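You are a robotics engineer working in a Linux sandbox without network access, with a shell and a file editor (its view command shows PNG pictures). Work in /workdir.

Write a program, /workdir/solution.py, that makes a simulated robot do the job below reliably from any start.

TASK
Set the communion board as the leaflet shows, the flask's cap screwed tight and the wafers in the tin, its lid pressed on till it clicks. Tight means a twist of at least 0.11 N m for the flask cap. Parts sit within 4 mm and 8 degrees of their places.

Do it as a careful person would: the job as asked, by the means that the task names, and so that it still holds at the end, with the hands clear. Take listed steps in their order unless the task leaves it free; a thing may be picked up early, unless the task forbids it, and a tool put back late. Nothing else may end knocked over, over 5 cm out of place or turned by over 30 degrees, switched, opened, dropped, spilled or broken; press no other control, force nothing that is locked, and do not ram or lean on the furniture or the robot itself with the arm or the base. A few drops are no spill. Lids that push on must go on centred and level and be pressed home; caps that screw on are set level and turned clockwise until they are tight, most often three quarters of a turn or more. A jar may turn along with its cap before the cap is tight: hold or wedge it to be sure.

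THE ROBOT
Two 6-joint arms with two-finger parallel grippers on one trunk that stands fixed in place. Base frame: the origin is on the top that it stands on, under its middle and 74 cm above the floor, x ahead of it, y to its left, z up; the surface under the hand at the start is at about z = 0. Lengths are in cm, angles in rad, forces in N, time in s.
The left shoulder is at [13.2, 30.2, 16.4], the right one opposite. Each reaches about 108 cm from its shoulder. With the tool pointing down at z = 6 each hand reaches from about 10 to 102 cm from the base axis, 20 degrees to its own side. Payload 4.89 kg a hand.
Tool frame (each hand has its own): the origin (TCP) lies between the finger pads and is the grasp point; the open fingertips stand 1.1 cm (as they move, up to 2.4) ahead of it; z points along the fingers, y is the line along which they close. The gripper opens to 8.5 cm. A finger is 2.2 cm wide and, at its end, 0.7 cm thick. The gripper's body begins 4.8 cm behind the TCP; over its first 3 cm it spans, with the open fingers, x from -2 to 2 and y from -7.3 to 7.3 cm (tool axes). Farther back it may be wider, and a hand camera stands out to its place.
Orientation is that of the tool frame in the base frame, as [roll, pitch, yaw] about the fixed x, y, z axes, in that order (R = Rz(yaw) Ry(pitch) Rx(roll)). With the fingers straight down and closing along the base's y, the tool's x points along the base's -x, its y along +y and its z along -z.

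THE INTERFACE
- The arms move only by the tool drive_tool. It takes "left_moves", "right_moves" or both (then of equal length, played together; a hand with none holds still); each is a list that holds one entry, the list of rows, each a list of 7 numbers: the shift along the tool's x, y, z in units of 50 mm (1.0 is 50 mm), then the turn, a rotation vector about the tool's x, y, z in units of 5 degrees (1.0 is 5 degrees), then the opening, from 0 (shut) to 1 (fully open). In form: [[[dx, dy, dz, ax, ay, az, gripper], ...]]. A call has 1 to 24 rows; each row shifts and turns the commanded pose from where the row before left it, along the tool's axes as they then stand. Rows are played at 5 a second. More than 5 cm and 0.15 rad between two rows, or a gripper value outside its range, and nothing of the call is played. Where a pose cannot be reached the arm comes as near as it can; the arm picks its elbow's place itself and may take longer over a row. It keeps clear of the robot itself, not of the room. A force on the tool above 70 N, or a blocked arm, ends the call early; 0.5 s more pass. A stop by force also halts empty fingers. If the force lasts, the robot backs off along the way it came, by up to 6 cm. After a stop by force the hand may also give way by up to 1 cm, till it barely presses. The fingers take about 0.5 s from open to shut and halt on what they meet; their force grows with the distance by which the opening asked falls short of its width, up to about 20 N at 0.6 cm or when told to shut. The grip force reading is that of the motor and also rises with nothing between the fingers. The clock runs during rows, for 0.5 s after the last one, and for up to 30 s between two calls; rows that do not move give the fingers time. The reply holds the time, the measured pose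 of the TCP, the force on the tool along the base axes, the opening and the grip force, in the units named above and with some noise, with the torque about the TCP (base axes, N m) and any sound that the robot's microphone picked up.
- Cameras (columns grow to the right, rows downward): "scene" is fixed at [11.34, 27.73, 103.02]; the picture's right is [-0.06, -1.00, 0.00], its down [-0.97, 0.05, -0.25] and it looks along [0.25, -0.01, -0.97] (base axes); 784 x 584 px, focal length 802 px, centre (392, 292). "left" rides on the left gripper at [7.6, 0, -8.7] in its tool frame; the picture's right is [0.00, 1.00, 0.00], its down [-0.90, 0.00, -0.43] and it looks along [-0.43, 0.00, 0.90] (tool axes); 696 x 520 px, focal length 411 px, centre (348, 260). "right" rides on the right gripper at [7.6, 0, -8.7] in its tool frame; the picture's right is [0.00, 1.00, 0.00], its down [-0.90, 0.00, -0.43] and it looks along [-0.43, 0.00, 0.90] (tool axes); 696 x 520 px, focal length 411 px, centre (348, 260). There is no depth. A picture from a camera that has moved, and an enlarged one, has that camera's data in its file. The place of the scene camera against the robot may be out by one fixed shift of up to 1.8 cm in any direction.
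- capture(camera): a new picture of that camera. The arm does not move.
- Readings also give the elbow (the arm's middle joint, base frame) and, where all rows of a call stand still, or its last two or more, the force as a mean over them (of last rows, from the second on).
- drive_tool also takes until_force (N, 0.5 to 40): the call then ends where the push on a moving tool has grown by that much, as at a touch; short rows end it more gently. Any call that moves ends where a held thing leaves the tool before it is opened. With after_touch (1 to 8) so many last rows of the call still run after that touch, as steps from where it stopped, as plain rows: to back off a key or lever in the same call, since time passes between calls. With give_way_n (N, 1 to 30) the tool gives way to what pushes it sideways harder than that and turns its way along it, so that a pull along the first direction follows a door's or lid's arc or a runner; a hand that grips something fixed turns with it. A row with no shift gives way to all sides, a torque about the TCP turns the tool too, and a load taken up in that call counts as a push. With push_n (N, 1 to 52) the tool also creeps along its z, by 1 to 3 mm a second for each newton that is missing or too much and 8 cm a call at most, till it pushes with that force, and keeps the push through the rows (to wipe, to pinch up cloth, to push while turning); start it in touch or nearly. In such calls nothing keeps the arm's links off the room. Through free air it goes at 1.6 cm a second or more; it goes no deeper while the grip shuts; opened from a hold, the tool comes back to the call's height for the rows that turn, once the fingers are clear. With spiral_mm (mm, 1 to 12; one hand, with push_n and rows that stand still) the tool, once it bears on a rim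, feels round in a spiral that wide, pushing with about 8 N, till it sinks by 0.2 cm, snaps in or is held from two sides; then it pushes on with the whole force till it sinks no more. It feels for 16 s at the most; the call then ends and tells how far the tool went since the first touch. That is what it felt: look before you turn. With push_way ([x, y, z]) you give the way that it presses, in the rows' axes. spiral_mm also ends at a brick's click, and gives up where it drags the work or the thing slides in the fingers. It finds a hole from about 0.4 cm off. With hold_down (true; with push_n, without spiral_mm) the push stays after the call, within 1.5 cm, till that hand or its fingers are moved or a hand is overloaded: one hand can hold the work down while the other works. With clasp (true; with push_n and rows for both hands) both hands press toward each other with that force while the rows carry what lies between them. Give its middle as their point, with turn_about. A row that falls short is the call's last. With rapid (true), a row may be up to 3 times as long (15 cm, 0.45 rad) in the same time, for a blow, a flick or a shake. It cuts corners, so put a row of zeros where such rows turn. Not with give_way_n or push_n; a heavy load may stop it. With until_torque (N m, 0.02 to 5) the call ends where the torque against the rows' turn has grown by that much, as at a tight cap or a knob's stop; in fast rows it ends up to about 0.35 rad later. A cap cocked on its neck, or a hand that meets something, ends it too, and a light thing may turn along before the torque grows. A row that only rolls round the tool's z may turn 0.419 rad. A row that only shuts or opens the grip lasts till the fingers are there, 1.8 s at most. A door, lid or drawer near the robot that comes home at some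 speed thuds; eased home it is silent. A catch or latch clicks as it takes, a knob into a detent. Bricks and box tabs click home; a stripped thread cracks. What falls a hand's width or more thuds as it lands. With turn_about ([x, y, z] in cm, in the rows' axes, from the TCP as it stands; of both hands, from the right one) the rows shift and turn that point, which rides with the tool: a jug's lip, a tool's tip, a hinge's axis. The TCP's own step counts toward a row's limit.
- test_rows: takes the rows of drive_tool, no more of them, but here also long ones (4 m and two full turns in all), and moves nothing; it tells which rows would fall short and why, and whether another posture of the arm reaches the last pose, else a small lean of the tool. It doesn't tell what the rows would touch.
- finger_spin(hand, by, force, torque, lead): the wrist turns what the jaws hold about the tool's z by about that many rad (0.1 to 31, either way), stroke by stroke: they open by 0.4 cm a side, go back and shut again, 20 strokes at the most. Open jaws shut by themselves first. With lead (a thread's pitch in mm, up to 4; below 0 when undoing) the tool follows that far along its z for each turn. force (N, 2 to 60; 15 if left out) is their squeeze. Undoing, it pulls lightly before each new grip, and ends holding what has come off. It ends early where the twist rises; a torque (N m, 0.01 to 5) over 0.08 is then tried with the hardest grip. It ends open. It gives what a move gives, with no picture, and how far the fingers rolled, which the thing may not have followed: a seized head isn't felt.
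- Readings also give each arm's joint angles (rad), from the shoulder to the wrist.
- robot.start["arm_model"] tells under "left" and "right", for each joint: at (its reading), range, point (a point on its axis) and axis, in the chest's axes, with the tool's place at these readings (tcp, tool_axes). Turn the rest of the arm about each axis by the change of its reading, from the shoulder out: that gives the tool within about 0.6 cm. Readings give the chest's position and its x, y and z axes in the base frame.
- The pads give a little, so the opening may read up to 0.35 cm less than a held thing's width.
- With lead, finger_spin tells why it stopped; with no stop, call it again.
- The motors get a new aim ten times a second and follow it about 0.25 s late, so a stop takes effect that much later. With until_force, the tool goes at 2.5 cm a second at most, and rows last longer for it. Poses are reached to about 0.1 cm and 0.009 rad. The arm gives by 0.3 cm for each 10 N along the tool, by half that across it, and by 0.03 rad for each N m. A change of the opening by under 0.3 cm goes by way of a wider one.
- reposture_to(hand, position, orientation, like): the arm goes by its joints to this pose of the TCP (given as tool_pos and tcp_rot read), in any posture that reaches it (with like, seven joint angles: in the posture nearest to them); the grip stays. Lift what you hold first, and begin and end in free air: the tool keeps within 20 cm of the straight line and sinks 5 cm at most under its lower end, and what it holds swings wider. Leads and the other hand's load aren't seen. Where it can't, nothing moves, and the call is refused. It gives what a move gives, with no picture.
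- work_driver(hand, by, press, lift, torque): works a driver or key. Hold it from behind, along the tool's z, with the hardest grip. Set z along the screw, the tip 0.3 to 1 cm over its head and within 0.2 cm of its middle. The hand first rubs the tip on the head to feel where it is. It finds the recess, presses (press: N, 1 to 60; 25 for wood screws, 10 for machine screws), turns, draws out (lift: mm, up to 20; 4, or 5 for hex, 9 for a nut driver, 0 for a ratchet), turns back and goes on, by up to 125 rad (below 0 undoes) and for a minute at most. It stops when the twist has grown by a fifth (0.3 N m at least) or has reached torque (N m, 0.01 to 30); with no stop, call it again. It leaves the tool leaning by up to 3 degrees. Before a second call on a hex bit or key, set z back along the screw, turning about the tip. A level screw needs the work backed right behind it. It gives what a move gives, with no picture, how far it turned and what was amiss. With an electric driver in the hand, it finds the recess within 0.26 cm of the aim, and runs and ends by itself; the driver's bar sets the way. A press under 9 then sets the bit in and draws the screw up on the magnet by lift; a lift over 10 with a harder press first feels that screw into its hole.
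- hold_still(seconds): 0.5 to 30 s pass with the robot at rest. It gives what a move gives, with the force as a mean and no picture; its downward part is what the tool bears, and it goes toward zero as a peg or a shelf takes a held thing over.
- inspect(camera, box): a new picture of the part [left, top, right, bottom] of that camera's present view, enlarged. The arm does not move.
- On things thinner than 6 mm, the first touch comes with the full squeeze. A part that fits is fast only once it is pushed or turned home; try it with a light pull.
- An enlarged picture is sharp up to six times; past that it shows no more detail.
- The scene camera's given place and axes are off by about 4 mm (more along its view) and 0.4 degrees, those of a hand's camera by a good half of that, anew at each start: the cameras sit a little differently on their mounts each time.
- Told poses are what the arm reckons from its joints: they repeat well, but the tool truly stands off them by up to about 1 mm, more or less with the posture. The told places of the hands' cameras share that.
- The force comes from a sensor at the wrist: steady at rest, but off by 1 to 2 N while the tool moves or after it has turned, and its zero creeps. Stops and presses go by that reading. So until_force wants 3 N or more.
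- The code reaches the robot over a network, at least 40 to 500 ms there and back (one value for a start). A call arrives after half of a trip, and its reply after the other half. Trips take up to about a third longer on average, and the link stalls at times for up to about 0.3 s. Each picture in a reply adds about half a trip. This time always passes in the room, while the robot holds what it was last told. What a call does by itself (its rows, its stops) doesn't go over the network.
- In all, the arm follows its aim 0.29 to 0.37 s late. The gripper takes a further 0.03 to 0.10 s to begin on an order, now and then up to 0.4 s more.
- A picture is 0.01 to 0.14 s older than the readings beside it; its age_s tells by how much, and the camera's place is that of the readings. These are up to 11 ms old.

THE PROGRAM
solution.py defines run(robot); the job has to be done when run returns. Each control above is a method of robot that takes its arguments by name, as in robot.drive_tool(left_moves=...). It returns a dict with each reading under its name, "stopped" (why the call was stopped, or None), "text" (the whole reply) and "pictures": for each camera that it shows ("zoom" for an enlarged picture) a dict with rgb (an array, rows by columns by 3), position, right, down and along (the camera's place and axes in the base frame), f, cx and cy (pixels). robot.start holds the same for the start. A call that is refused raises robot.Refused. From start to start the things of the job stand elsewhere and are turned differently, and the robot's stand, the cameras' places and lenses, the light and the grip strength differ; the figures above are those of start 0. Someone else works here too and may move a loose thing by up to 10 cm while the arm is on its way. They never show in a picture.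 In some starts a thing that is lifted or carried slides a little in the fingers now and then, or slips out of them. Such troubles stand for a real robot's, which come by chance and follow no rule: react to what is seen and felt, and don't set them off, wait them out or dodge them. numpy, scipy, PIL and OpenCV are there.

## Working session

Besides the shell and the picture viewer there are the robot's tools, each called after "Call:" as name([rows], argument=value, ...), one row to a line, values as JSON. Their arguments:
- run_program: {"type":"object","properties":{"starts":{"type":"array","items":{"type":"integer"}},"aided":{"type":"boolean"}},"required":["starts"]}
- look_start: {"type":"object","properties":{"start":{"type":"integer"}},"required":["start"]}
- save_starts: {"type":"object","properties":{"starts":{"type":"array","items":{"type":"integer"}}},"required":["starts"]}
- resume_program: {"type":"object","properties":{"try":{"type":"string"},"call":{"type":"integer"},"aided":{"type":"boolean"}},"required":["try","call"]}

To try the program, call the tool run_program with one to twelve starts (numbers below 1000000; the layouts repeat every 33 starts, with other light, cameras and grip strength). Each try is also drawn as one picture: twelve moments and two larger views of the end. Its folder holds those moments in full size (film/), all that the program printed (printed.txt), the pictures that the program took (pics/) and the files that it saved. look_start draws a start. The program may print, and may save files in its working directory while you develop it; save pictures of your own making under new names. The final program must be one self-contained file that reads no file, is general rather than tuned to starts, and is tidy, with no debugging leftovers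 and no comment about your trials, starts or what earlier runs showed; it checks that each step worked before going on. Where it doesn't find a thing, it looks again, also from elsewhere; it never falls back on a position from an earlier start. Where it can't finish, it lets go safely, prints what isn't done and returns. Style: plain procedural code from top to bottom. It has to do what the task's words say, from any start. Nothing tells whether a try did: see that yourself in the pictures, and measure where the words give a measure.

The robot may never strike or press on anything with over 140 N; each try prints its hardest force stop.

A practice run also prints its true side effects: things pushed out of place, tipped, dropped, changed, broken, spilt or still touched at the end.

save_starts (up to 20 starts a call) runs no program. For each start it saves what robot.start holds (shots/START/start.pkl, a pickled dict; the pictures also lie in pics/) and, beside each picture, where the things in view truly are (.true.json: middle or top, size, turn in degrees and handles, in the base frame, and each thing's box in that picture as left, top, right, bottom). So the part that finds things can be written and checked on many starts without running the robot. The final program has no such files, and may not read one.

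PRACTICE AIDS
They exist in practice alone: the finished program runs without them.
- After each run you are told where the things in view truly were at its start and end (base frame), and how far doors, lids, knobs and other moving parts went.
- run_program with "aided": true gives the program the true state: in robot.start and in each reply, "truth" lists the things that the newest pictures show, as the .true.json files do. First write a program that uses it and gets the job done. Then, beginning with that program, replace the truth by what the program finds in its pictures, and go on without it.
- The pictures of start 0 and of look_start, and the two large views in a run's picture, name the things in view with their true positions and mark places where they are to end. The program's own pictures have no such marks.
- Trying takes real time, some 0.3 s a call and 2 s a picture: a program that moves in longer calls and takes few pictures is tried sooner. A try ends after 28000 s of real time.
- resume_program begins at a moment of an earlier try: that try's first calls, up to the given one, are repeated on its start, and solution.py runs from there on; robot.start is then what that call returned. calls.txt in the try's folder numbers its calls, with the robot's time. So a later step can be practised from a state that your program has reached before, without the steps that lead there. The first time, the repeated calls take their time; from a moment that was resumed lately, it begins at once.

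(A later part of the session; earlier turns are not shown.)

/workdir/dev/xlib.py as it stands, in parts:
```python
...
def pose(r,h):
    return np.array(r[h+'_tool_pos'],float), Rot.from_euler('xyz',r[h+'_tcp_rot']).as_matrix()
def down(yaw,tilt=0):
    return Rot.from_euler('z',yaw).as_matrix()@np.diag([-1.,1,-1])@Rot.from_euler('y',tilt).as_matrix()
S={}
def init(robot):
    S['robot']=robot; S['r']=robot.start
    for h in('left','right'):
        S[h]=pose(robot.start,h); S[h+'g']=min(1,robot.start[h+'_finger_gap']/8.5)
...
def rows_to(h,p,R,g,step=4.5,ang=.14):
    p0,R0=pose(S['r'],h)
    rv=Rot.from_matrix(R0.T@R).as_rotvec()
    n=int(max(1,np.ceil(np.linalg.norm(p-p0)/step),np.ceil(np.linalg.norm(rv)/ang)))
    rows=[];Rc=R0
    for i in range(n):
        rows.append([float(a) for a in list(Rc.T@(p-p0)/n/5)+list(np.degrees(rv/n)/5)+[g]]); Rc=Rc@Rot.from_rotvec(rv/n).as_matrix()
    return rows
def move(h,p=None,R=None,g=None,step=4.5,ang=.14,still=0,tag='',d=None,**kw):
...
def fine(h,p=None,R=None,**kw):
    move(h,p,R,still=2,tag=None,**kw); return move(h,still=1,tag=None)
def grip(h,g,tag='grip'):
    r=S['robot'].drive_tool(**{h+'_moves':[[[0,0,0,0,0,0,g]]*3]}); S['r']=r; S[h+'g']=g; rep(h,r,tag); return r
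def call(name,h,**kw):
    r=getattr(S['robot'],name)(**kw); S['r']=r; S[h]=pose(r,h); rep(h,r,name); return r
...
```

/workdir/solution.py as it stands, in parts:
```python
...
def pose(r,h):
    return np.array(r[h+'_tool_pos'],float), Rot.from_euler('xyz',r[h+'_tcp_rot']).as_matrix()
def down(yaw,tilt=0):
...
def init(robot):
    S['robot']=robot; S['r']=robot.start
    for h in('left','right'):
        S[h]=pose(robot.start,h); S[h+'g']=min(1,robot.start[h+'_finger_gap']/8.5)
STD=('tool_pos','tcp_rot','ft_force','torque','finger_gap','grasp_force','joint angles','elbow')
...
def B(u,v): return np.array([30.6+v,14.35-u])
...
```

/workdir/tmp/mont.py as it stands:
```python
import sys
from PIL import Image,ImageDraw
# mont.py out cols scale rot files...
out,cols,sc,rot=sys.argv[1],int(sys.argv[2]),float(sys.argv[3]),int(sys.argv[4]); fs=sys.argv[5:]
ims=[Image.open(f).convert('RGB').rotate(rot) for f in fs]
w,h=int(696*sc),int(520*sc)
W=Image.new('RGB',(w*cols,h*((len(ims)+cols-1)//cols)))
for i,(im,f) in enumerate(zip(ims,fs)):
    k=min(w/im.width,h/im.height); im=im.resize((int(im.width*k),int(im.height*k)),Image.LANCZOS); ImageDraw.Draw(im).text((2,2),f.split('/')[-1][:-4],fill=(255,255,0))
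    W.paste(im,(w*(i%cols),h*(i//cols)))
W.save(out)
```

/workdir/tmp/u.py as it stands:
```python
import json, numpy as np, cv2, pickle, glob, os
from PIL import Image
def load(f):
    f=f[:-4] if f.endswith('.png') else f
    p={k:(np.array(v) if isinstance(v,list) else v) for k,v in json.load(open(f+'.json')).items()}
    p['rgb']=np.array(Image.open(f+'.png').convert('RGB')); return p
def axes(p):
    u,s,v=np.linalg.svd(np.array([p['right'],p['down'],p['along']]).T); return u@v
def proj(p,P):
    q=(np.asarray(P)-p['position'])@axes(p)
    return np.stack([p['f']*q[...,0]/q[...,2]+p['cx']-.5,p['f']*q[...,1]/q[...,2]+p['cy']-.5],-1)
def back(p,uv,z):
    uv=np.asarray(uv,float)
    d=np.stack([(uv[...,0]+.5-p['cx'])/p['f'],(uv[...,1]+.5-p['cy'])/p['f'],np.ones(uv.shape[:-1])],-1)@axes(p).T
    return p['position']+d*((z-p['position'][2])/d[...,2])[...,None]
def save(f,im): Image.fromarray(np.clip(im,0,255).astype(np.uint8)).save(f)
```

View /workdir/tmp/a.png

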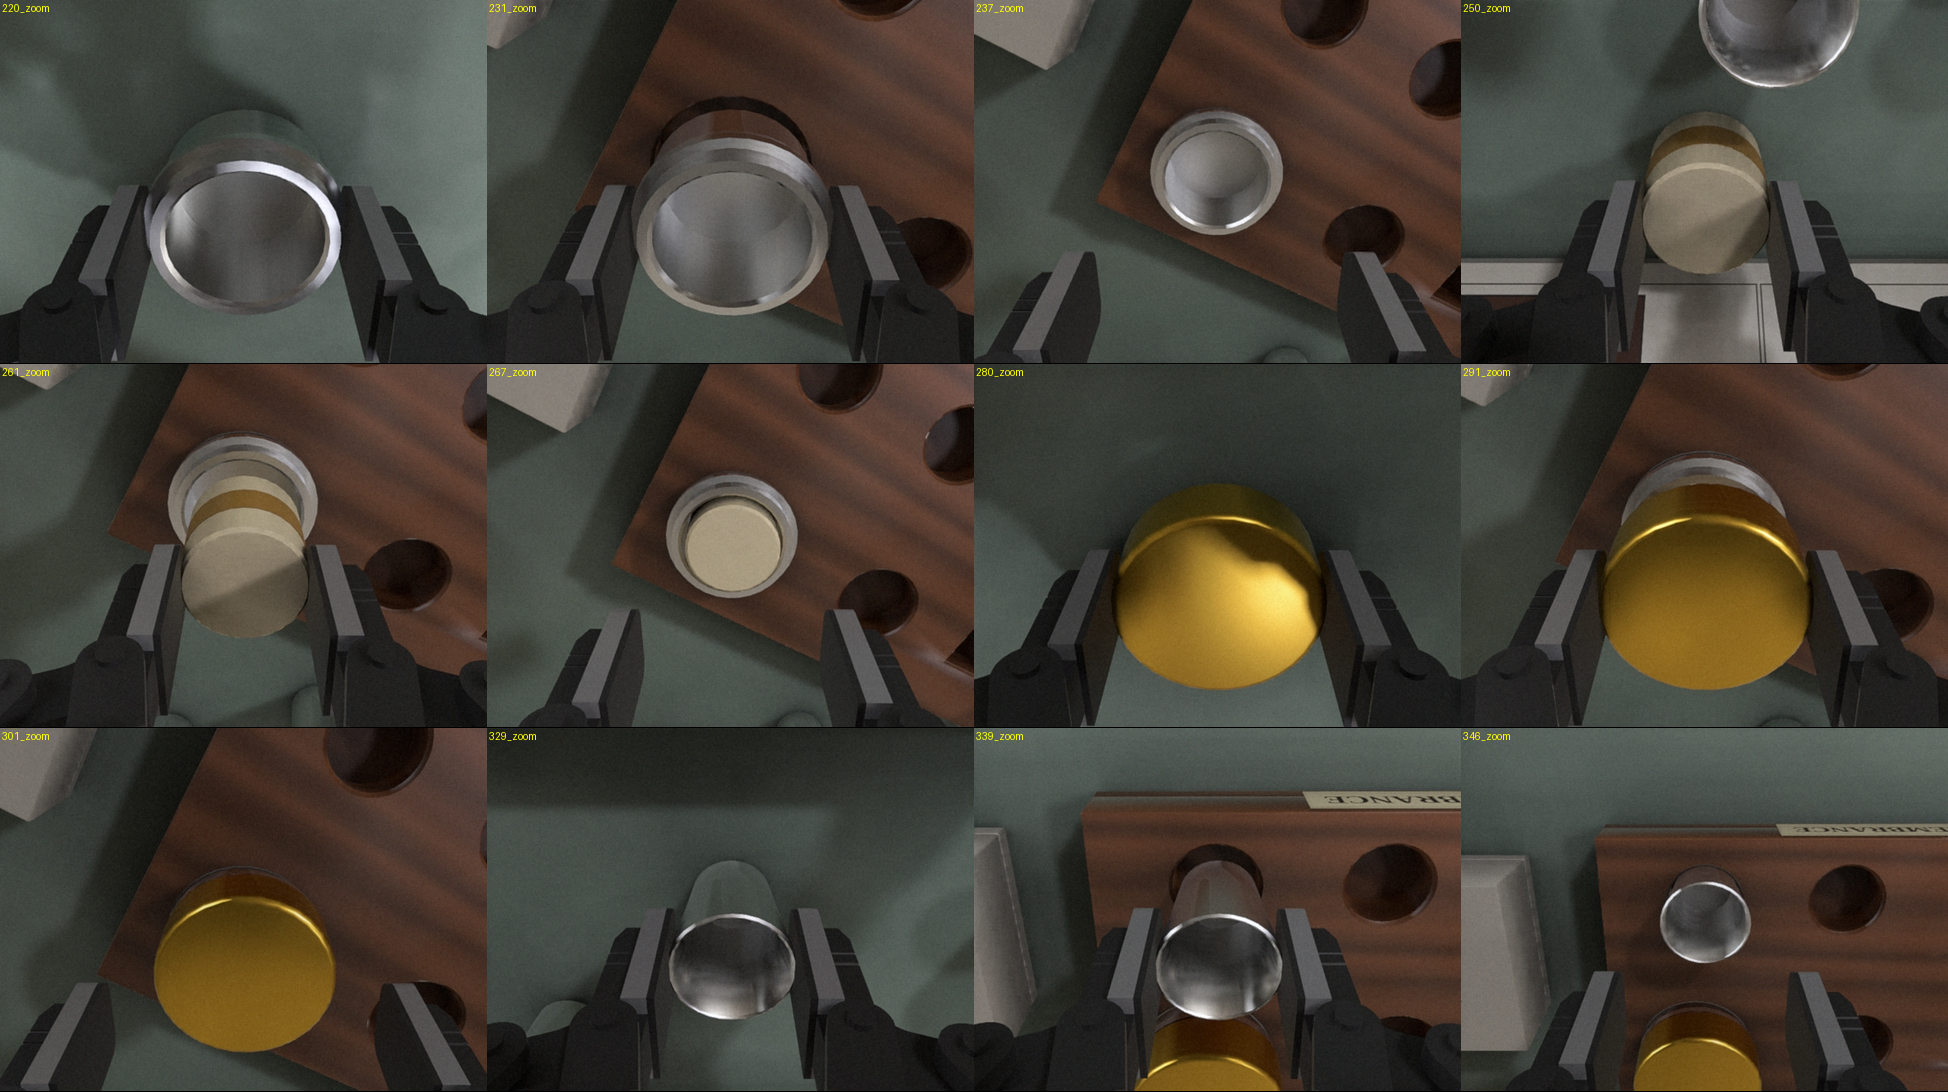

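```bash
cd /workdir
grep -E " (373|381)\.[0-9] s" runs/011_start0/calls.txt; cat dev/xlib.py - > solution.py <<'E'
def tr(robot,*names):
    r=robot.capture(camera='right')
    print('   ',[(t['name'][-5:],t['centre'],t['yaw'],t['tilt']) for t in r['truth'] if t['name'] in names])
def side(robot,h,tgt,yaw,dist=20,tilt=-.6,z=13,half=70):
    R=down(yaw,tilt); c=np.array([tgt[0]-dist*np.cos(yaw),tgt[1]-dist*np.sin(yaw),z]); p=c-R@[7.6,0,-8.7]
    move(h,[*pose(S['r'],h)[0][:2],17],tag=None); move(h,[*p[:2],17],R,g=1,tag=None); fine(h,p,R)
    q=R.T@(np.array(tgt)-c); d=q@[-.43,0,.903]; u=348+411*q[1]/d; v=260+411*(q@[-.903,0,-.43])/d
    robot.inspect(camera=h,box=[int(u-half*4/3),int(v-half),int(u+half*4/3),int(v+half)])
def pull(robot,h):
    move(h,d=[0,0,.8],step=.1,still=3,tag='pull'); tr(robot,'tin lid','bread tin')
    move(h,d=[0,0,-1],step=.1,until_force=3,tag='down')
def run(robot):
    init(robot)
    h='right'; S['rightg']=0
    pull(robot,h)
    call('drive_tool',h,right_moves=[[[0,0,0,0,0,0,0]]*4],push_n=4)
    p=pose(S['r'],h)[0]
    grip(h,.8); move(h,d=[0,0,3],step=2,still=2,tag=None)
    grip(h,.3)
    move(h,d=[0,0,-3],step=.15,until_force=3,tag='touch')
    for f in (6,9,12,16,22):
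        call('drive_tool',h,right_moves=[[[0,0,0,0,0,0,.3]]*6],push_n=f)
    move(h,d=[0,0,1],tag='up'); grip(h,.8); fine(h,p); grip(h,0); pull(robot,h); grip(h,.8); move(h,d=[0,0,9],tag='up')
    side(robot,h,[42.5,45.8,5.3],1.41,half=130)
    side(robot,h,[39.6,53.4,1.7],1.1,half=75)
    side(robot,h,[43.1,25.2,1.9],1.4,half=55)
    side(robot,h,[33.6,23.6,5],1.3,half=95)
    side(robot,h,[42.5,45.8,5.3],.6,half=130)
    move(h,[*pose(S['r'],h)[0][:2],20],tag=None); move(h,[25,20,20],down(1.3),tag=None)
    rng=np.random.default_rng(0); res=[]
    def probe(h,n,lo,hi,yaw0):
        for i in range(n):
            p=rng.uniform(lo,hi); yaw=yaw0+rng.uniform(-2.4,2.4); tilt=rng.choice([0,0,-.5,-.25,.25,.5,.75]); g=.6
            rows=rows_to(h,p+[0,0,10],down(yaw,tilt),g,100,10); rows.append([*map(float,down(yaw,tilt).T@[0,0,-2]),0,0,0,g])
            res.append((h,p,yaw,tilt,S['r']['left_joint angles'],S['r']['right_joint angles'],robot.test_rows(**{h+'_moves':[rows]})['text']))
    grip(h,.6); probe('right',150,[5,25,2.5],[26,45,6],1.3); probe('right',50,[2,0,2.5],[14,25,6],1.3)
    move(h,[35,-20,45],down(.5),tag=None)
    h='left'; move(h,[10,80,45],down(1.5),tag=None); move(h,[36,45,22],down(.5),g=.6,tag=None)
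    probe('left',200,[12,22,2.5],[30,56,6],.5)
    pickle.dump(res,open('reach.pkl','wb'))
E
```

```text
250 373.5 s drive_tool
251 373.8 s capture
256 381.1 s drive_tool
```

Call:
resume_program(try="011_start0", call=250, aided=true)

```text
start 0: the program ran to its end; ended at 572 s after 454 calls; force stops 0; side effects: none; picture: runs/012_start0/film.png
truly, at the start (base frame, cm): communion board middle [30.6, 14.3, 1.2], turned -90.0 degrees; communion cup middle [40.6, 32.3, 1.9], turned 28.0 degrees; communion cup middle [43.1, 15.0, 1.9], turned 11.0 degrees; communion cup middle [43.1, 25.2, 1.9], turned 177.0 degrees; communion cup middle [48.5, 9.3, 1.9], turned -108.0 degrees; juice flask middle [18.3, 16.6, 3.9], turned 123.0 degrees; wafer pack middle [48.6, 23.7, 1.7], turned 170.0 degrees; footed plate middle [39.6, 53.4, 1.7], turned 134.0 degrees; brass cross middle [42.5, 45.8, 5.3], turned 171.0 degrees; flask cap middle [40.4, 39.2, 0.8], turned -156.0 degrees; tin lid middle [30.7, 36.4, 0.9], turned 15.0 degrees; ink cartridge middle [41.5, -7.2, 5.0], turned -90.0 degrees; ink cartridge middle [41.5, -12.8, 5.0], turned -90.0 degrees; cartridge block middle [41.5, -10.0, 1.4], turned -90.0 degrees; marker leaflet middle [61.9, -18.0, 13.3], turned -90.0 degrees; communion leaflet middle [61.9, 25.5, 13.3], turned -90.0 degrees
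truly, at the end (base frame, cm): communion board middle [30.6, 14.3, 1.2], turned -90.0 degrees; communion cup middle [40.6, 32.3, 1.9], turned 28.0 degrees; communion cup middle [43.1, 15.0, 1.9], turned 11.0 degrees; communion cup middle [43.1, 25.2, 1.9], turned 177.0 degrees; communion cup middle [48.5, 9.3, 1.9], turned -108.0 degrees; juice flask middle [33.6, 23.6, 4.7], turned -63.0 degrees; bread tin middle [33.6, 5.6, 2.3], turned -43.0 degrees; footed plate middle [39.6, 53.4, 1.7], turned 134.0 degrees; brass cross middle [42.5, 45.8, 5.3], turned 171.0 degrees; flask cap middle [33.6, 23.6, 8.2], turned 95.0 degrees; tin lid middle [33.6, 5.7, 4.2], turned -46.0 degrees; communion leaflet middle [61.9, 25.5, 13.3], turned -90.0 degrees; oak plinth middle [21.5, 69.0, 2.2], turned -90.0 degrees; bible stand leaflet middle [45.4, 81.0, 13.3], turned -90.0 degrees; ink cartridge middle [41.5, -12.8, 5.0], turned -90.0 degrees; ink cartridge middle [41.5, -7.2, 5.0], turned -90.0 degrees
pull 376.7 r [33.58  5.58  6.51] yaw 0.50 F [-0.1, 0.3, -1.0] T [-0.06, -0.01, -0.01] g 5.23 20.0 
    [('d tin', [33.6, 5.6, 2.3], -42.0, 0), ('n lid', [33.6, 5.6, 5.0], -46.0, 0)]
down 379.9 r [33.59  5.61  5.7 ] yaw 0.50 F [0.4, 0.1, 1.2] T [0.0, 0.02, -0.01] g 5.23 20.5 {'stopped': "stopped in row 10 (right hand): the force on the tool changed by as much as was asked"}
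drive_tool 381.6 r [33.6   5.62  5.69] yaw 0.50 F [-0.5, -0.5, 5.5] T [-0.02, 0.01, 0.0] g 5.23 19.9 
grip 383.8 r [33.6   5.63  5.7 ] yaw 0.50 F [0.2, -0.1, 0.5] T [0.02, 0.02, 0.0] g 6.77 0.0 {'heard': 'snap'}
grip 387.4 r [33.6  5.6  8.5] yaw 0.50 F [0.3, 0.0, 0.7] T [0.02, 0.05, -0.02] g 2.52 0.1 
touch 390.0 r [33.6   5.6   7.49] yaw 0.50 F [-0.4, 0.1, 0.8] T [0.0, -0.08, 0.03] g 2.52 0.1 {'stopped': "stopped in row 10 (right hand): the force on the tool changed by as much as was asked"}
drive_tool 392.1 r [33.62  5.63  7.46] yaw 0.50 F [-1.3, -1.3, 7.7] T [-0.04, 0.02, 0.01] g 2.52 0.7 
drive_tool 394.3 r [33.64  5.65  7.46] yaw 0.50 F [-1.7, -1.6, 9.7] T [-0.03, 0.03, 0.01] g 2.52 0.2 
drive_tool 396.4 r [33.68  5.61  7.45] yaw 0.50 F [-2.2, -0.2, 11.7] T [-0.05, -0.04, 0.02] g 2.52 0.2 
drive_tool 398.6 r [33.67  5.62  7.43] yaw 0.50 F [-1.3, -0.8, 16.1] T [-0.02, -0.06, 0.03] g 2.57 1.1 
drive_tool 400.7 r [33.67  5.65  7.41] yaw 0.50 F [-2.8, -1.6, 21.4] T [-0.14, -0.07, 0.03] g 2.64 2.1 
up 401.8 r [33.66  5.61  7.49] yaw 0.50 F [-0.6, 0.2, -0.1] T [-0.01, -0.1, 0.01] g 2.52 0.0 
grip 403.7 r [33.67  5.61  7.5 ] yaw 0.50 F [-0.7, 0.5, -0.1] T [-0.06, -0.09, 0.0] g 6.79 0.1 
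grip 408.3 r [33.66  5.6   5.71] yaw 0.50 F [-0.7, 0.2, 0.3] T [-0.02, -0.11, 0.0] g 5.23 19.4 
pull 411.4 r [33.56  5.64  6.47] yaw 0.50 F [-0.1, -0.7, -0.2] T [-0.01, -0.03, 0.0] g 5.23 19.5 
    [('d tin', [33.6, 5.6, 3.1], -43.0, 0), ('n lid', [33.6, 5.7, 5.0], -46.0, 0)]
down 414.8 r [33.55  5.62  5.7 ] yaw 0.50 F [0.4, -0.2, 0.4] T [0.08, 0.02, 0.01] g 5.23 20.1 {'stopped': "stopped in row 10 (right hand): the force on the tool changed by as much as was asked"}
grip 416.5 r [33.55  5.62  5.7 ] yaw 0.50 F [0.2, -0.4, 0.0] T [0.05, 0.03, 0.0] g 6.89 0.1 
up 417.8 r [33.5   5.67 14.77] yaw 0.50 F [-0.4, -0.1, -0.5] T [0.01, -0.07, 0.01] g 6.89 0.1 
grip 457.4 r [25.03 20.06 20.11] yaw 1.30 F [-0.2, -0.2, -0.5] T [0.06, -0.01, -0.02] g 5.11 0.1
```

```bash
cd /workdir; cat > tmp/m3.py <<'E'
import sys; sys.path.insert(0,'tmp')
from u import *
fs=sorted(glob.glob('runs/012_start0/pics/*zoom.png')); print(fs)
T=[(42.5,45.8,171),(39.6,53.4,None),(43.1,25.2,None),(33.6,23.6,None),(42.5,45.8,None)]
outs=[]
for f,(x,y,a),w in zip(fs,T,(3,3.6,2.2,2.4,2.6)):
    p=load(f); d=np.array([x,y])-p['position'][:2]; d/=np.linalg.norm(d); e=np.array([d[1],-d[0]])
    if a: e=-np.array([np.cos(np.radians(a)),np.sin(np.radians(a))])
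    k=70; uu,zz=np.meshgrid(np.arange(-w*k,w*k)/k,np.arange(11.5*k,-1.5*k,-1)/k)
    q=proj(p,np.stack([x+uu*e[0],y+uu*e[1],zz],-1)).astype(np.float32)
    o=cv2.remap(p['rgb'],q,None,cv2.INTER_CUBIC); o=(255*(o/255.)**.6).astype(np.uint8)
    for u in range(-3,4):
        for z in range(-1,12): cv2.circle(o,(int((u+w)*k),int((11.5-z)*k)),2,(0,0,255),-1)
    outs.append(o); print(p['position'],np.linalg.norm(np.array([x,y])-p['position'][:2]))
save('tmp/a.png',np.hstack(outs))
E
python3 tmp/m3.py
```

```text
['runs/012_start0/pics/323_zoom.png', 'runs/012_start0/pics/329_zoom.png', 'runs/012_start0/pics/334_zoom.png', 'runs/012_start0/pics/339_zoom.png', 'runs/012_start0/pics/344_zoom.png']
[39.35 26.09 13.11] 19.960125250108025
[30.69 35.59 13.05] 19.914421909761774
[39.81  5.55 13.01] 19.923518765519304
[28.24  4.37 13.04] 19.963028327385604
[26.09 34.59 13.01] 19.873404338461988
```

View /workdir/tmp/a.png

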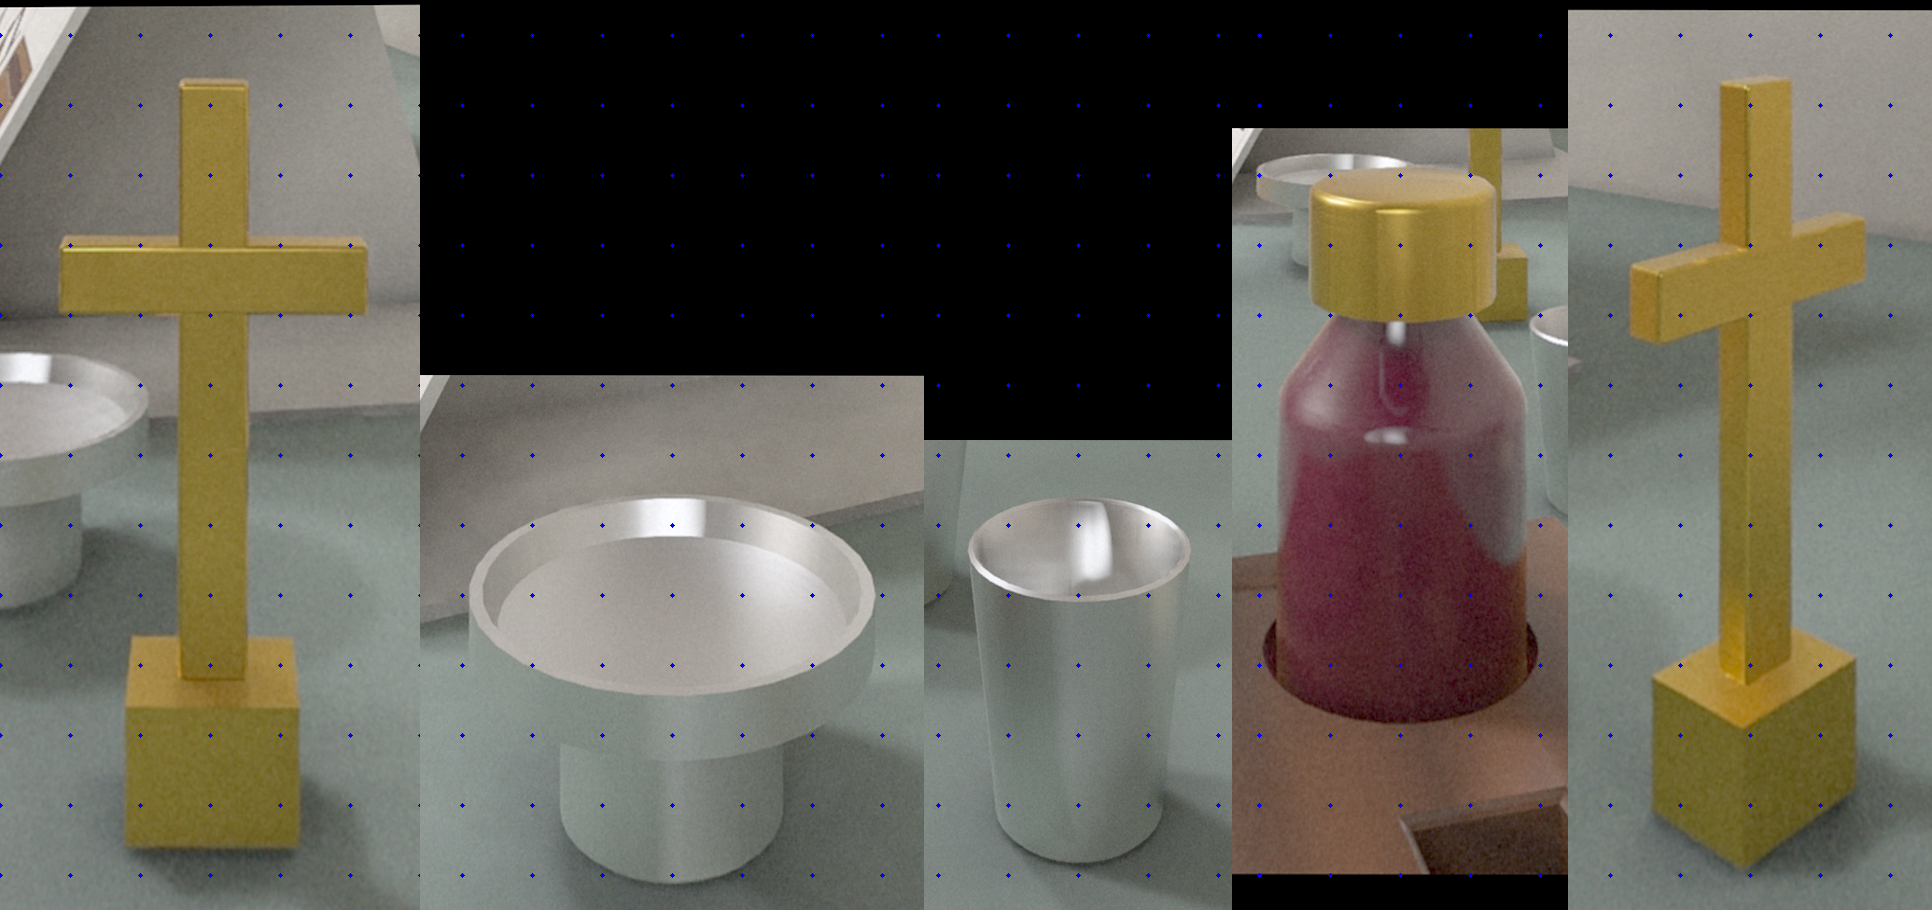

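```bash
cd /workdir
cat > tmp/k.py <<'E'
import numpy as np, pickle,re
def tool_axes(P):
    c,s,ct,st=np.cos(P[...,3]),np.sin(P[...,3]),np.cos(P[...,4]),np.sin(P[...,4])
    return np.stack([-c*ct,-s*ct,st],-1),np.stack([-s,c,0*c],-1),np.stack([-c*st,-s*st,-ct],-1)
def links(side,P):
    x,y,z=tool_axes(P); b=np.array([6,42*side,16.4]); W=P[:3]-24.2*z; d=W-b
    ph=np.arctan2(d[1],d[0])+side*np.arcsin(min(1,13.4/np.hypot(*d[:2])))
    e=np.array([np.cos(ph),np.sin(ph),0]); n=np.array([-e[1],e[0],0]); o=-side*n; up=np.array([0,0,1.])
    a=np.cross(z,n); a/=np.linalg.norm(a); V=W-10*a; r=(V-b)@e; h=V[2]-16.4
    c=(r*r+h*h-42.5**2-39.2**2)/(2*42.5*39.2); q3=np.arccos(np.clip(c,-1,1)); q2=np.arctan2(r,h)-np.arctan2(39.2*np.sin(q3),42.5+39.2*np.cos(q3))
    E=b+42.5*(np.sin(q2)*e+np.cos(q2)*up); F=V-13.4*o; p=P[:3]
    return dict(base=(b-16*up,b-10*up,7),sh=(b-10*up,b+2*up,6),hous=(b+3.8*o,b+15.8*o,6),upper=(b+13.8*o,E+13.8*o,5),elb=(E+2.7*o,E+14.7*o,5.5),fore=(E+.7*o,F+.7*o,3.8),w1=(F-1.3*o,V-.7*o,4),w2=(V-a,W+a,4),w3=(W-2*z,W+12*z,4),grip=(p-12*z,p-8*z,4),cam=(p+7.6*x-8.7*z,p+4*x-11*z,2),kn=(p-5.5*z-5*y,p-5.5*z+5*y,2)),(ph,q2,q3)
def dist(A,B):
    t=np.linspace(0,1,25)[:,None]
    return np.linalg.norm((A[0]+t*(A[1]-A[0]))[:,None]-(B[0]+t*(B[1]-B[0]))[None],axis=-1).min()-A[2]-B[2]
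res=pickle.load(open('runs/012_start0/reach.pkl','rb'))
idle={'right':links(1,np.array([-20,70,50,2.2,0]))[0],'left':links(-1,np.array([35,-20,45,.5,0]))[0]}
trunk=dict(col=(np.array([0,0,0.]),np.array([0,0,14.]),4.5),plate=(np.array([-8,0,17.]),np.array([5,0,17.]),2.5),mast=(np.array([0,0,17.]),np.array([-16,0,70.]),2.5))
import collections
out=collections.defaultdict(list)
for h,p,yaw,tilt,ql,qr,t in res:
    if 'joint' in t: continue
    best=(99,)
    for dz in (0,10):
        L,q=links(1 if h=='left' else -1,np.array([*(p+[0,0,dz]),yaw,tilt]))
        c=[(dist(L[a],L[b]),h[0]+':'+a+'-'+b) for a in('w1','w2','w3','grip','cam','kn') for b in('base','sh','hous','upper')]
        c+=[(dist(L[a],L['fore']),h[0]+':'+a+'-fore') for a in('grip','cam','kn')]
        c+=[(dist(L[a],B),h[0]+':'+a+'-X'+b) for a in list(L)[3:] for b,B in {**idle[h],**trunk}.items()]
        best=min(best,min(c))
    out[best[1]].append((round(best[0],1),'every' in t))
for k,v in sorted(out.items()):
    print(k,'fail',sorted(float(d) for d,o in v if not o)[-5:],'ok',sorted(float(d) for d,o in v if o)[:5])
E
python3 tmp/k.py
```

```text
l:cam-fore fail [] ok [4.6, 5.2, 6.1, 6.4, 7.1]
l:cam-hous fail [0.4, 1.5, 1.7, 2.0, 2.9] ok [2.2, 3.4, 3.4, 6.1, 6.1]
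l:elb-Xcol fail [-9.7, -8.3] ok []
l:elb-Xmast fail [-5.2, -5.2, -2.7, -2.3, -0.8] ok []
l:grip-fore fail [] ok [9.8, 10.8]
l:grip-hous fail [-6.7, -6.6, -6.0, -5.0, -3.3] ok []
l:kn-hous fail [-0.0, 0.3, 1.0, 2.6, 4.2] ok [4.9, 4.9, 7.5]
l:w1-sh fail [3.2, 3.2, 3.2, 3.4, 3.4] ok [3.5, 3.7, 3.8, 4.0, 4.1]
l:w2-upper fail [-5.6, 0.9] ok [5.0, 5.0, 6.0, 6.6, 7.3]
l:w3-hous fail [-5.9, -5.5, -5.4, -5.4, -3.7] ok []
l:w3-upper fail [-8.3, -8.3, -8.1, -7.8] ok []
r:cam-Xbase fail [-5.5, -1.4, 0.5, 1.4] ok [2.1, 3.2]
r:cam-Xcol fail [-5.5] ok [7.3]
r:cam-Xhous fail [-3.6, -0.5, 1.1, 1.4, 1.5] ok [1.1, 5.3, 6.1]
r:cam-Xplate fail [] ok [-2.1, -0.6, 1.2, 1.6, 2.3]
r:cam-Xsh fail [-2.9, -1.9, 0.7, 1.2, 1.8] ok [1.5, 2.7, 3.3, 5.5, 5.8]
r:elb-Xmast fail [] ok [1.8, 3.2, 4.3, 4.5, 4.7]
r:fore-Xmast fail [-0.5] ok [3.9]
r:grip-Xbase fail [-1.3] ok [4.4, 9.4]
r:grip-Xcol fail [-5.9, -5.7] ok []
r:grip-Xhous fail [-8.3] ok []
r:grip-Xsh fail [-9.9, -9.6, -4.4, -0.1] ok [5.3]
r:kn-Xbase fail [1.3, 1.4, 1.4, 2.4, 2.6] ok [2.2, 3.0, 4.0, 4.3, 4.4]
r:kn-Xcol fail [-3.9] ok [-1.0, -0.2, 1.5, 2.6, 6.2]
r:kn-Xhous fail [-5.1] ok []
r:kn-Xplate fail [] ok [-0.7, 0.2, 3.8]
r:kn-Xsh fail [-4.5, -4.0, -3.9, -1.5, 1.4] ok [2.9]
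r:upper-Xmast fail [-5.8] ok [7.0, 8.3, 13.7]
r:upper-Xplate fail [-0.8] ok [4.5]
r:w1-Xmast fail [-5.1] ok []
r:w2-Xmast fail [-5.4, -4.5, -2.5, -2.0] ok [0.8, 0.9, 0.9, 1.1, 4.8]
r:w2-Xplate fail [-1.6] ok [-1.5, 4.8, 6.7]
r:w2-Xsh fail [-5.1, -3.9, -1.5, -0.9] ok [1.8, 2.1, 3.1, 4.6, 4.9]
r:w2-Xupper fail [-6.6, -3.3, 1.5] ok []
r:w3-Xhous fail [-8.8, -4.8] ok []
r:w3-Xmast fail [-5.7] ok []
r:w3-Xplate fail [] ok [-0.9, 0.2]
r:w3-Xsh fail [-0.7, -0.1, 0.4, 0.5, 1.1] ok [6.0, 6.7]
r:w3-Xupper fail [-5.8, -4.5, -3.6, 0.2] ok [-0.1, 1.5]
```

```bash
cd /workdir; mkdir -p src; cat > src/1_head.py <<'E'
"""Set the communion board in the leaflet's order: flask, cap, tin, wafers, lid, cross, plate, cups.

Lengths are in cm and angles in rad.  A pose is [x, y, z, yaw, tilt]: the frame is turned by yaw
about the vertical and then leans by tilt about its own y axis, so that y stays level.  A part's
frame sits under its foot with z along its axis.  A hand's frame sits at the TCP with z pointing
back up the fingers and y along the line on which they close.  All that is known about the work
cell is kept in one dict, `cell`.
"""
import cv2
import numpy as np
from scipy import ndimage
from scipy.optimize import least_squares
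from scipy.spatial.transform import Rotation

# ---------------------------------------------------------------- the robot

SIDE = {"left": 1, "right": -1}
OTHER = {"left": "right", "right": "left"}
UP = np.array([0.0, 0.0, 1.0])
TOOL_TO_HAND = np.diag([-1.0, 1.0, -1.0])
UPPER_ARM, FOREARM, WRIST_OFFSET, WRIST_LINK, TOOL_LENGTH = 42.5, 39.2, 13.4, 10.0, 24.2
WIDE_OPEN = 8.5
ROLL_LIMIT = 2.95
SELF_MARGIN = 3.0
# The trunk as capsules: one end, other end, radius.
TRUNK = [((0, 0, 0), (0, 0, 12), 3.5), ((-8, 0, 16), (3, 0, 16), 1.5), ((0, 0, 17), (-16, 0, 70), 1.5),
         ((-18, 0, 72), (-10, 0, 76), 8.0)]

# ---------------------------------------------------------------- the kit

BOARD_HALF = np.array([12.5, 6.75])
BOARD_TOP, RECESS_FLOOR, CHAMFER = 2.4, 0.8, 0.12


class Setback(Exception):
    """A step did not work out; it may be tried again."""
E
cat > src/2_arm.py <<'E'


# ---------------------------------------------------------------- geometry

def wrap(angle):
    return (angle + np.pi) % (2 * np.pi) - np.pi


def axes_of(pose):
    """The rotation matrix of a pose, or of each of many."""
    pose = np.asarray(pose, float)
    c, s, ct, st = np.cos(pose[..., 3]), np.sin(pose[..., 3]), np.cos(pose[..., 4]), np.sin(pose[..., 4])
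    columns = [[c * ct, s * ct, -st], [-s, c, 0 * c], [c * st, s * st, ct]]
    return np.stack([np.stack(column, -1) for column in columns], -1)


def placed(pose, points):
    """Points of a frame in base coordinates, for one pose or for many."""
    pose = np.asarray(pose, float)
    return np.asarray(points, float) @ np.swapaxes(axes_of(pose), -1, -2) + pose[..., None, :3]


def raised(pose, by):
    return np.asarray(pose, float) + [0, 0, by, 0, 0]


def beads(start, end, radius, count):
    """A capsule as a row of balls [x, y, z, radius]."""
    centres = np.linspace(*np.broadcast_arrays(start, end), count, axis=-2)
    return np.concatenate([centres, np.full(centres.shape[:-1] + (1,), radius)], -1)


def ball_gap(one, two):
    """The least distance between two sets of balls."""
    apart = np.linalg.norm(one[..., :, None, :3] - two[..., None, :, :3], axis=-1)
    return (apart - one[..., :, None, 3] - two[..., None, :, 3]).min(axis=(-1, -2))


# ---------------------------------------------------------------- model of the arms

def tip_ahead(gap):
    """How far the fingertips stand ahead of the TCP; they swing forward as they close."""
    return 2.45 - 5.715 * (1 - np.sqrt(1 - (gap / 11.43 - 0.087) ** 2))


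def hand_balls(gap):
    """The gripper and its camera as balls in the hand's frame."""
    tip, half = -tip_ahead(gap), gap / 2
    links = [(0.73, half + 0.35, tip + 0.37, 0.37), (0.0, half + 0.35, tip + 0.37, 0.37),
             (0.6, half + 0.5, tip + 1.3, 0.5), (0.5, half + 0.7, tip + 2.5, 0.7),
             (0.7, half + 1.3, tip + 4.0, 0.8), (0.7, half + 2.4, tip + 5.2, 0.8),
             (0.7, 4.0 + 0.3 * gap, 5.0 + 0.2 * gap, 0.9), (0.7, 5.5 + 0.1 * gap, 7.3 + 0.2 * gap, 0.9),
             (1.2, half + 1.0, tip + 4.9, 0.8), (1.2, half / 2 + 1.3, tip + 7.2, 0.8)]
    fingers = [(a * x, b * y, z, r) for x, y, z, r in links for a in (-1, 1) for b in (-1, 1)]
    body = [(0, -1.5, 6.8, 2.0), (0, 1.5, 6.8, 2.0), (0, 0, 10.8, 4.0), (0, 0, 14.0, 4.0),
            (-8.0, 0, 9.7, 2.1), (-5.0, 0, 10.6, 1.4)]
    return np.array(fingers + body)


def carried(poses, balls):
    """Balls of a frame in base coordinates, for each pose."""
    centres = placed(poses, balls[:, :3])
    return np.concatenate([centres, np.broadcast_to(balls[:, 3:], centres.shape[:-1] + (1,))], -1)


def posture(cell, hand, poses):
    """Solve the arm, elbow up, for many poses: its main angles and its links as balls."""
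    side, base = SIDE[hand], cell["base"][hand]
    axes = axes_of(poses)
    back = axes[:, :, 2]
    wrist = poses[:, :3] + TOOL_LENGTH * back
    span = np.hypot(*(wrist - base)[:, :2].T)
    heading = np.arctan2(wrist[:, 1] - base[1], wrist[:, 0] - base[0])
    heading = wrap(heading + side * np.arcsin(WRIST_OFFSET / np.maximum(span, WRIST_OFFSET)))
    ahead = np.stack([np.cos(heading), np.sin(heading), 0 * heading], -1)
    aside = side * np.cross(ahead, UP)
    link = side * np.cross(back, aside)
    bend = np.linalg.norm(link, axis=1)
    link /= np.maximum(bend, 1e-6)[:, None]
    knuckle = wrist - WRIST_LINK * link
    out, high = ((knuckle - base) * ahead).sum(1), knuckle[:, 2] - base[2]
    fold = np.arccos(np.clip((out ** 2 + high ** 2 - UPPER_ARM ** 2 - FOREARM ** 2) / (2 * UPPER_ARM * FOREARM), -1, 1))
    lift = np.arctan2(out, high) - np.arctan2(FOREARM * np.sin(fold), UPPER_ARM + FOREARM * np.cos(fold))
    roll = np.arctan2((np.cross(link, axes[:, :, 0]) * back).sum(1), (link * axes[:, :, 0]).sum(1))
    elbow = base + UPPER_ARM * (np.sin(lift)[:, None] * ahead + np.cos(lift)[:, None] * UP)
    foot = base + 0 * ahead
    return {
        "ok": (span > WRIST_OFFSET + 4) & (fold > 0.3) & (fold < 2.76) & (bend > 0.35) & (abs(roll) < ROLL_LIMIT),
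        "heading": heading, "roll": roll,
        "column": np.concatenate([beads(foot - 15 * UP, foot - 11 * UP, 7.0, 2),
                                  beads(foot - 7 * UP, foot + 2 * UP, 6.0, 3)], 1),
        "shoulder": beads(base + 3.8 * aside, base + 15.8 * aside, 6.0, 5),
        "upper": np.concatenate([beads(base + 13.8 * aside, elbow + 13.8 * aside, 5.0, 9),
                                 beads(elbow + 2.7 * aside, elbow + 14.7 * aside, 5.5, 3)], 1),
        "fore": beads(elbow + 0.7 * aside, knuckle - 12.7 * aside, 3.8, 9),
        "wrist": np.concatenate([beads(knuckle - 14.7 * aside, knuckle - 4 * aside, 4.0, 4),
                                 beads(knuckle - link, wrist + link, 4.0, 4),
                                 beads(wrist + 2 * back, wrist - 7 * back, 4.0, 3)], 1),
    }


def links_of(arm, *names):
    return np.concatenate([arm[name] for name in names], 1)


def unwound(cell, hand, poses):
    """The same poses, each yaw taken on the turn that lies within the wrist's travel."""
    poses = np.array(poses, float, ndmin=2)
    arm = posture(cell, hand, poses)
    middle = arm["heading"] + arm["roll"]
    poses[:, 3] = middle + wrap(poses[:, 3] - middle)
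    return poses


def self_clearance(cell, hand, poses, gap, other_pose):
    """For each pose, how far the arm keeps from the rest of the robot; negative if out of reach."""
    arm = posture(cell, hand, poses)
    gripper = carried(poses, hand_balls(gap))
    other = posture(cell, OTHER[hand], other_pose[None])
    fixed = np.concatenate([links_of(other, "column", "shoulder", "upper", "fore", "wrist")[0],
                            carried(other_pose, np.array([[0, 0, 3, 6.0], [-2, 0, 10, 8.0]])),
                            *[beads(a, b, r, int(np.linalg.norm(np.subtract(a, b)) / 4) + 2) for a, b, r in TRUNK]])
    outer = np.concatenate([arm["wrist"], gripper], 1)
    room = np.minimum.reduce([ball_gap(outer, links_of(arm, "column", "shoulder", "upper")),
                              ball_gap(gripper, arm["fore"]),
                              ball_gap(np.concatenate([outer, links_of(arm, "upper", "fore")], 1), fixed)])
    return np.where(arm["ok"], room, -9.0)


def park_pose(cell, hand, heading):
    """The hand held high above everything, the arm facing this way."""
    pose = [*cell["base"][hand][:2], 0, heading, 0]
    return np.array([*placed(pose, [[33, -SIDE[hand] * WRIST_OFFSET, 64]])[0], heading, 0])


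# ---------------------------------------------------------------- driving the arms

def hand_frame(cell, hand):
    reading = cell["reading"]
    axes = Rotation.from_euler("xyz", reading[hand + "_tcp_rot"]).as_matrix() @ TOOL_TO_HAND
    return np.array(reading[hand + "_tool_pos"], float), axes


def hand_pose(cell, hand):
    position, axes = hand_frame(cell, hand)
    yaw, tilt = np.arctan2(-axes[0, 1], axes[1, 1]), np.arctan2(-axes[2, 0], axes[2, 2])
    joints = cell["reading"][hand + "_joint angles"]
    middle = SIDE[hand] * (joints[-1] - joints[0])
    return np.array([*position, middle + wrap(yaw - middle), tilt])


def heading_of(cell, hand):
    return -SIDE[hand] * cell["reading"][hand + "_joint angles"][0]


def finger_gap(cell, hand):
    return cell["reading"][hand + "_finger_gap"]


def steps_to(start, goal, step=4.0, turn=0.135):
    """Evenly spaced poses from start (left out) to goal."""
    change = np.asarray(goal, float) - start
    count = int(np.ceil(max(np.linalg.norm(change[:3]) / step, np.linalg.norm(change[3:]) / turn, 1)))
    return list(np.linspace(start, goal, count + 1)[1:])


def rows_through(cell, hand, poses):
    """Rows that take the hand from where it is measured to be through these poses."""
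    position, axes = hand_frame(cell, hand)
    axes, rows = axes @ TOOL_TO_HAND, []
    for pose in poses:
        goal = axes_of(pose) @ TOOL_TO_HAND
        shift, turn = axes.T @ (pose[:3] - position), Rotation.from_matrix(axes.T @ goal).as_rotvec(degrees=True)
        rows.append([*shift / 5, *turn / 5])
        position, axes = pose[:3], goal
    return rows


def moves_for(cell, hand, rows):
    opening = min(1.0, cell["gap"][hand] / WIDE_OPEN)
    return {hand + "_moves": [[[float(value) for value in (*row, opening)] for row in rows]]}


def play(cell, hand, rows=(), rest=0, **options):
    """Play rows and then some that stand still.  Returns why the motion was stopped, or None."""
    rows = list(rows) + [[0] * 6] * rest
    for first in range(0, len(rows), 24):
        try:
            reply = cell["robot"].drive_tool(**moves_for(cell, hand, rows[first:first + 24]), **options)
        except cell["robot"].Refused as refusal:
            raise Setback(f"a move was refused ({refusal})") from None
        cell["reading"] = reply
        cell["heard"] += str(reply.get("heard") or "")
        if reply["stopped"]:
            return reply["stopped"]
        if "out of reach" in reply["text"]:
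            raise Setback(f"the {hand} arm fell short of a pose")
    return None


def move(cell, hand, goal, step=4.0, rest=1, **options):
    """Go straight to a pose."""
    return play(cell, hand, rows_through(cell, hand, steps_to(hand_pose(cell, hand), goal, step)), rest, **options)


def move_exactly(cell, hand, goal):
    """Go straight to a pose nearby and take out what the joints' slack leaves over."""
    for _ in range(3):
        position, axes = hand_frame(cell, hand)
        if np.linalg.norm(position - goal[:3]) < 0.035 and np.abs(axes - axes_of(goal)).max() < 0.004:
            return
        if move(cell, hand, goal, step=2.0):
            raise Setback("a short move was stopped")


def set_gap(cell, hand, gap):
    cell["gap"][hand] = min(gap, WIDE_OPEN)
    play(cell, hand, rest=3)


def robot_agrees(cell, hand, poses):
    """Ask the robot whether it can go through these poses."""
    picks = np.unique(np.linspace(len(poses) - 1, 0, 24).round().astype(int))
    rows = rows_through(cell, hand, [poses[index] for index in picks])
    try:
        return "fall short" not in cell["robot"].test_rows(**moves_for(cell, hand, rows))["text"]
    except cell["robot"].Refused:
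        return False
E
cat > dev/collect.py <<'E'

import pickle
def go(cell,hand,goal):
    goal=unwound(cell,hand,goal)[0]; start=hand_pose(cell,hand); b=cell['base'][hand][:2]
    n=len(steps_to(start,goal,3.3)); P=np.linspace(start,goal,n+1)
    pol=np.linspace(*[[np.hypot(*(p[:2]-b)),np.arctan2(*(p[:2]-b)[::-1])] for p in(start,goal)],n+1)
    P[:,:2]=b+pol[:,:1]*np.stack([np.cos(pol[:,1]),np.sin(pol[:,1])],1)
    c=self_clearance(cell,hand,P,8.5,hand_pose(cell,OTHER[hand])).min(); a=robot_agrees(cell,hand,P[1:])
    if c<3 or not a: print('plan',hand,goal,c,a)
    if not a: return False
    s=play(cell,hand,rows_through(cell,hand,P[1:]),rest=2)
    if s: print(s)
    return True
def run(robot):
    st=robot.start
    cell=dict(robot=robot,reading=st,heard='',gap={h:8.5 for h in SIDE},base={h:np.add(st['arm_model'][h]['point'][0],st['chest position']) for h in SIDE})
    D=[];T={}
    def snap(cam,tag):
        r=robot.capture(camera=cam); p=dict(r['pictures'][cam]); p.update(cam=cam,tag=tag,reading={k:v for k,v in cell['reading'].items() if k not in('pictures','truth','text')}); p.pop('rgb'); D.append(p)
        for t in r['truth']: T[t['name'],tuple(t['centre'])]=t
    go(cell,'left',park_pose(cell,'left',heading_of(cell,'left')))
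    p=hand_pose(cell,'right'); p[2]=38; go(cell,'right',p)
    snap('left','park')
    for i,v in enumerate([(50,0,32,1.57,0),(30,-4,32,1.57,0),(16,8,32,1.57,0),(28,20,32,1.57,0),(30,33,31,2.0,-.15),(40,30,31,3.14,0),(48,26,31,1.57,-.15)]):
        if go(cell,'right',np.array(v,float)): snap('right','survey')
    b=[t for t in T.values() if 'board' in t['name']][-1]; cr=[t for t in T.values() if 'cross' in t['name']]
    def calib(h):
        hd=posture(cell,h,np.array([[*b['centre'][:2],15,0,0]]))['heading'][0]
        for a,z in((-2.1,16),(0,13.5),(2.1,16)):
            if go(cell,h,np.array([*b['centre'][:2],z,hd+a,0])): snap(h,'calib')
    calib('right')
    go(cell,'right',np.array([30,0,30,1.57,0])); go(cell,'right',park_pose(cell,'right',.3)); snap('scene','survey')
    if cr and np.hypot(*(cr[-1]['centre'][:2]-cell['base']['left'][:2]))>23:
        for v in [(36,52,32,0,0),(54,50,32,0.,0),(36,46,32,-2.2,0),(38,34,32,-2.6,0)]:
            if go(cell,'left',np.array(v,float)): snap('left','survey')
        go(cell,'left',np.array([35,20,25,-1.57,0])); calib('left')
    pickle.dump((D,list(T.values())),open('data.pkl','wb'))
E
cat src/1_head.py src/2_arm.py dev/collect.py > solution.py
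```

```text
(no output)
```

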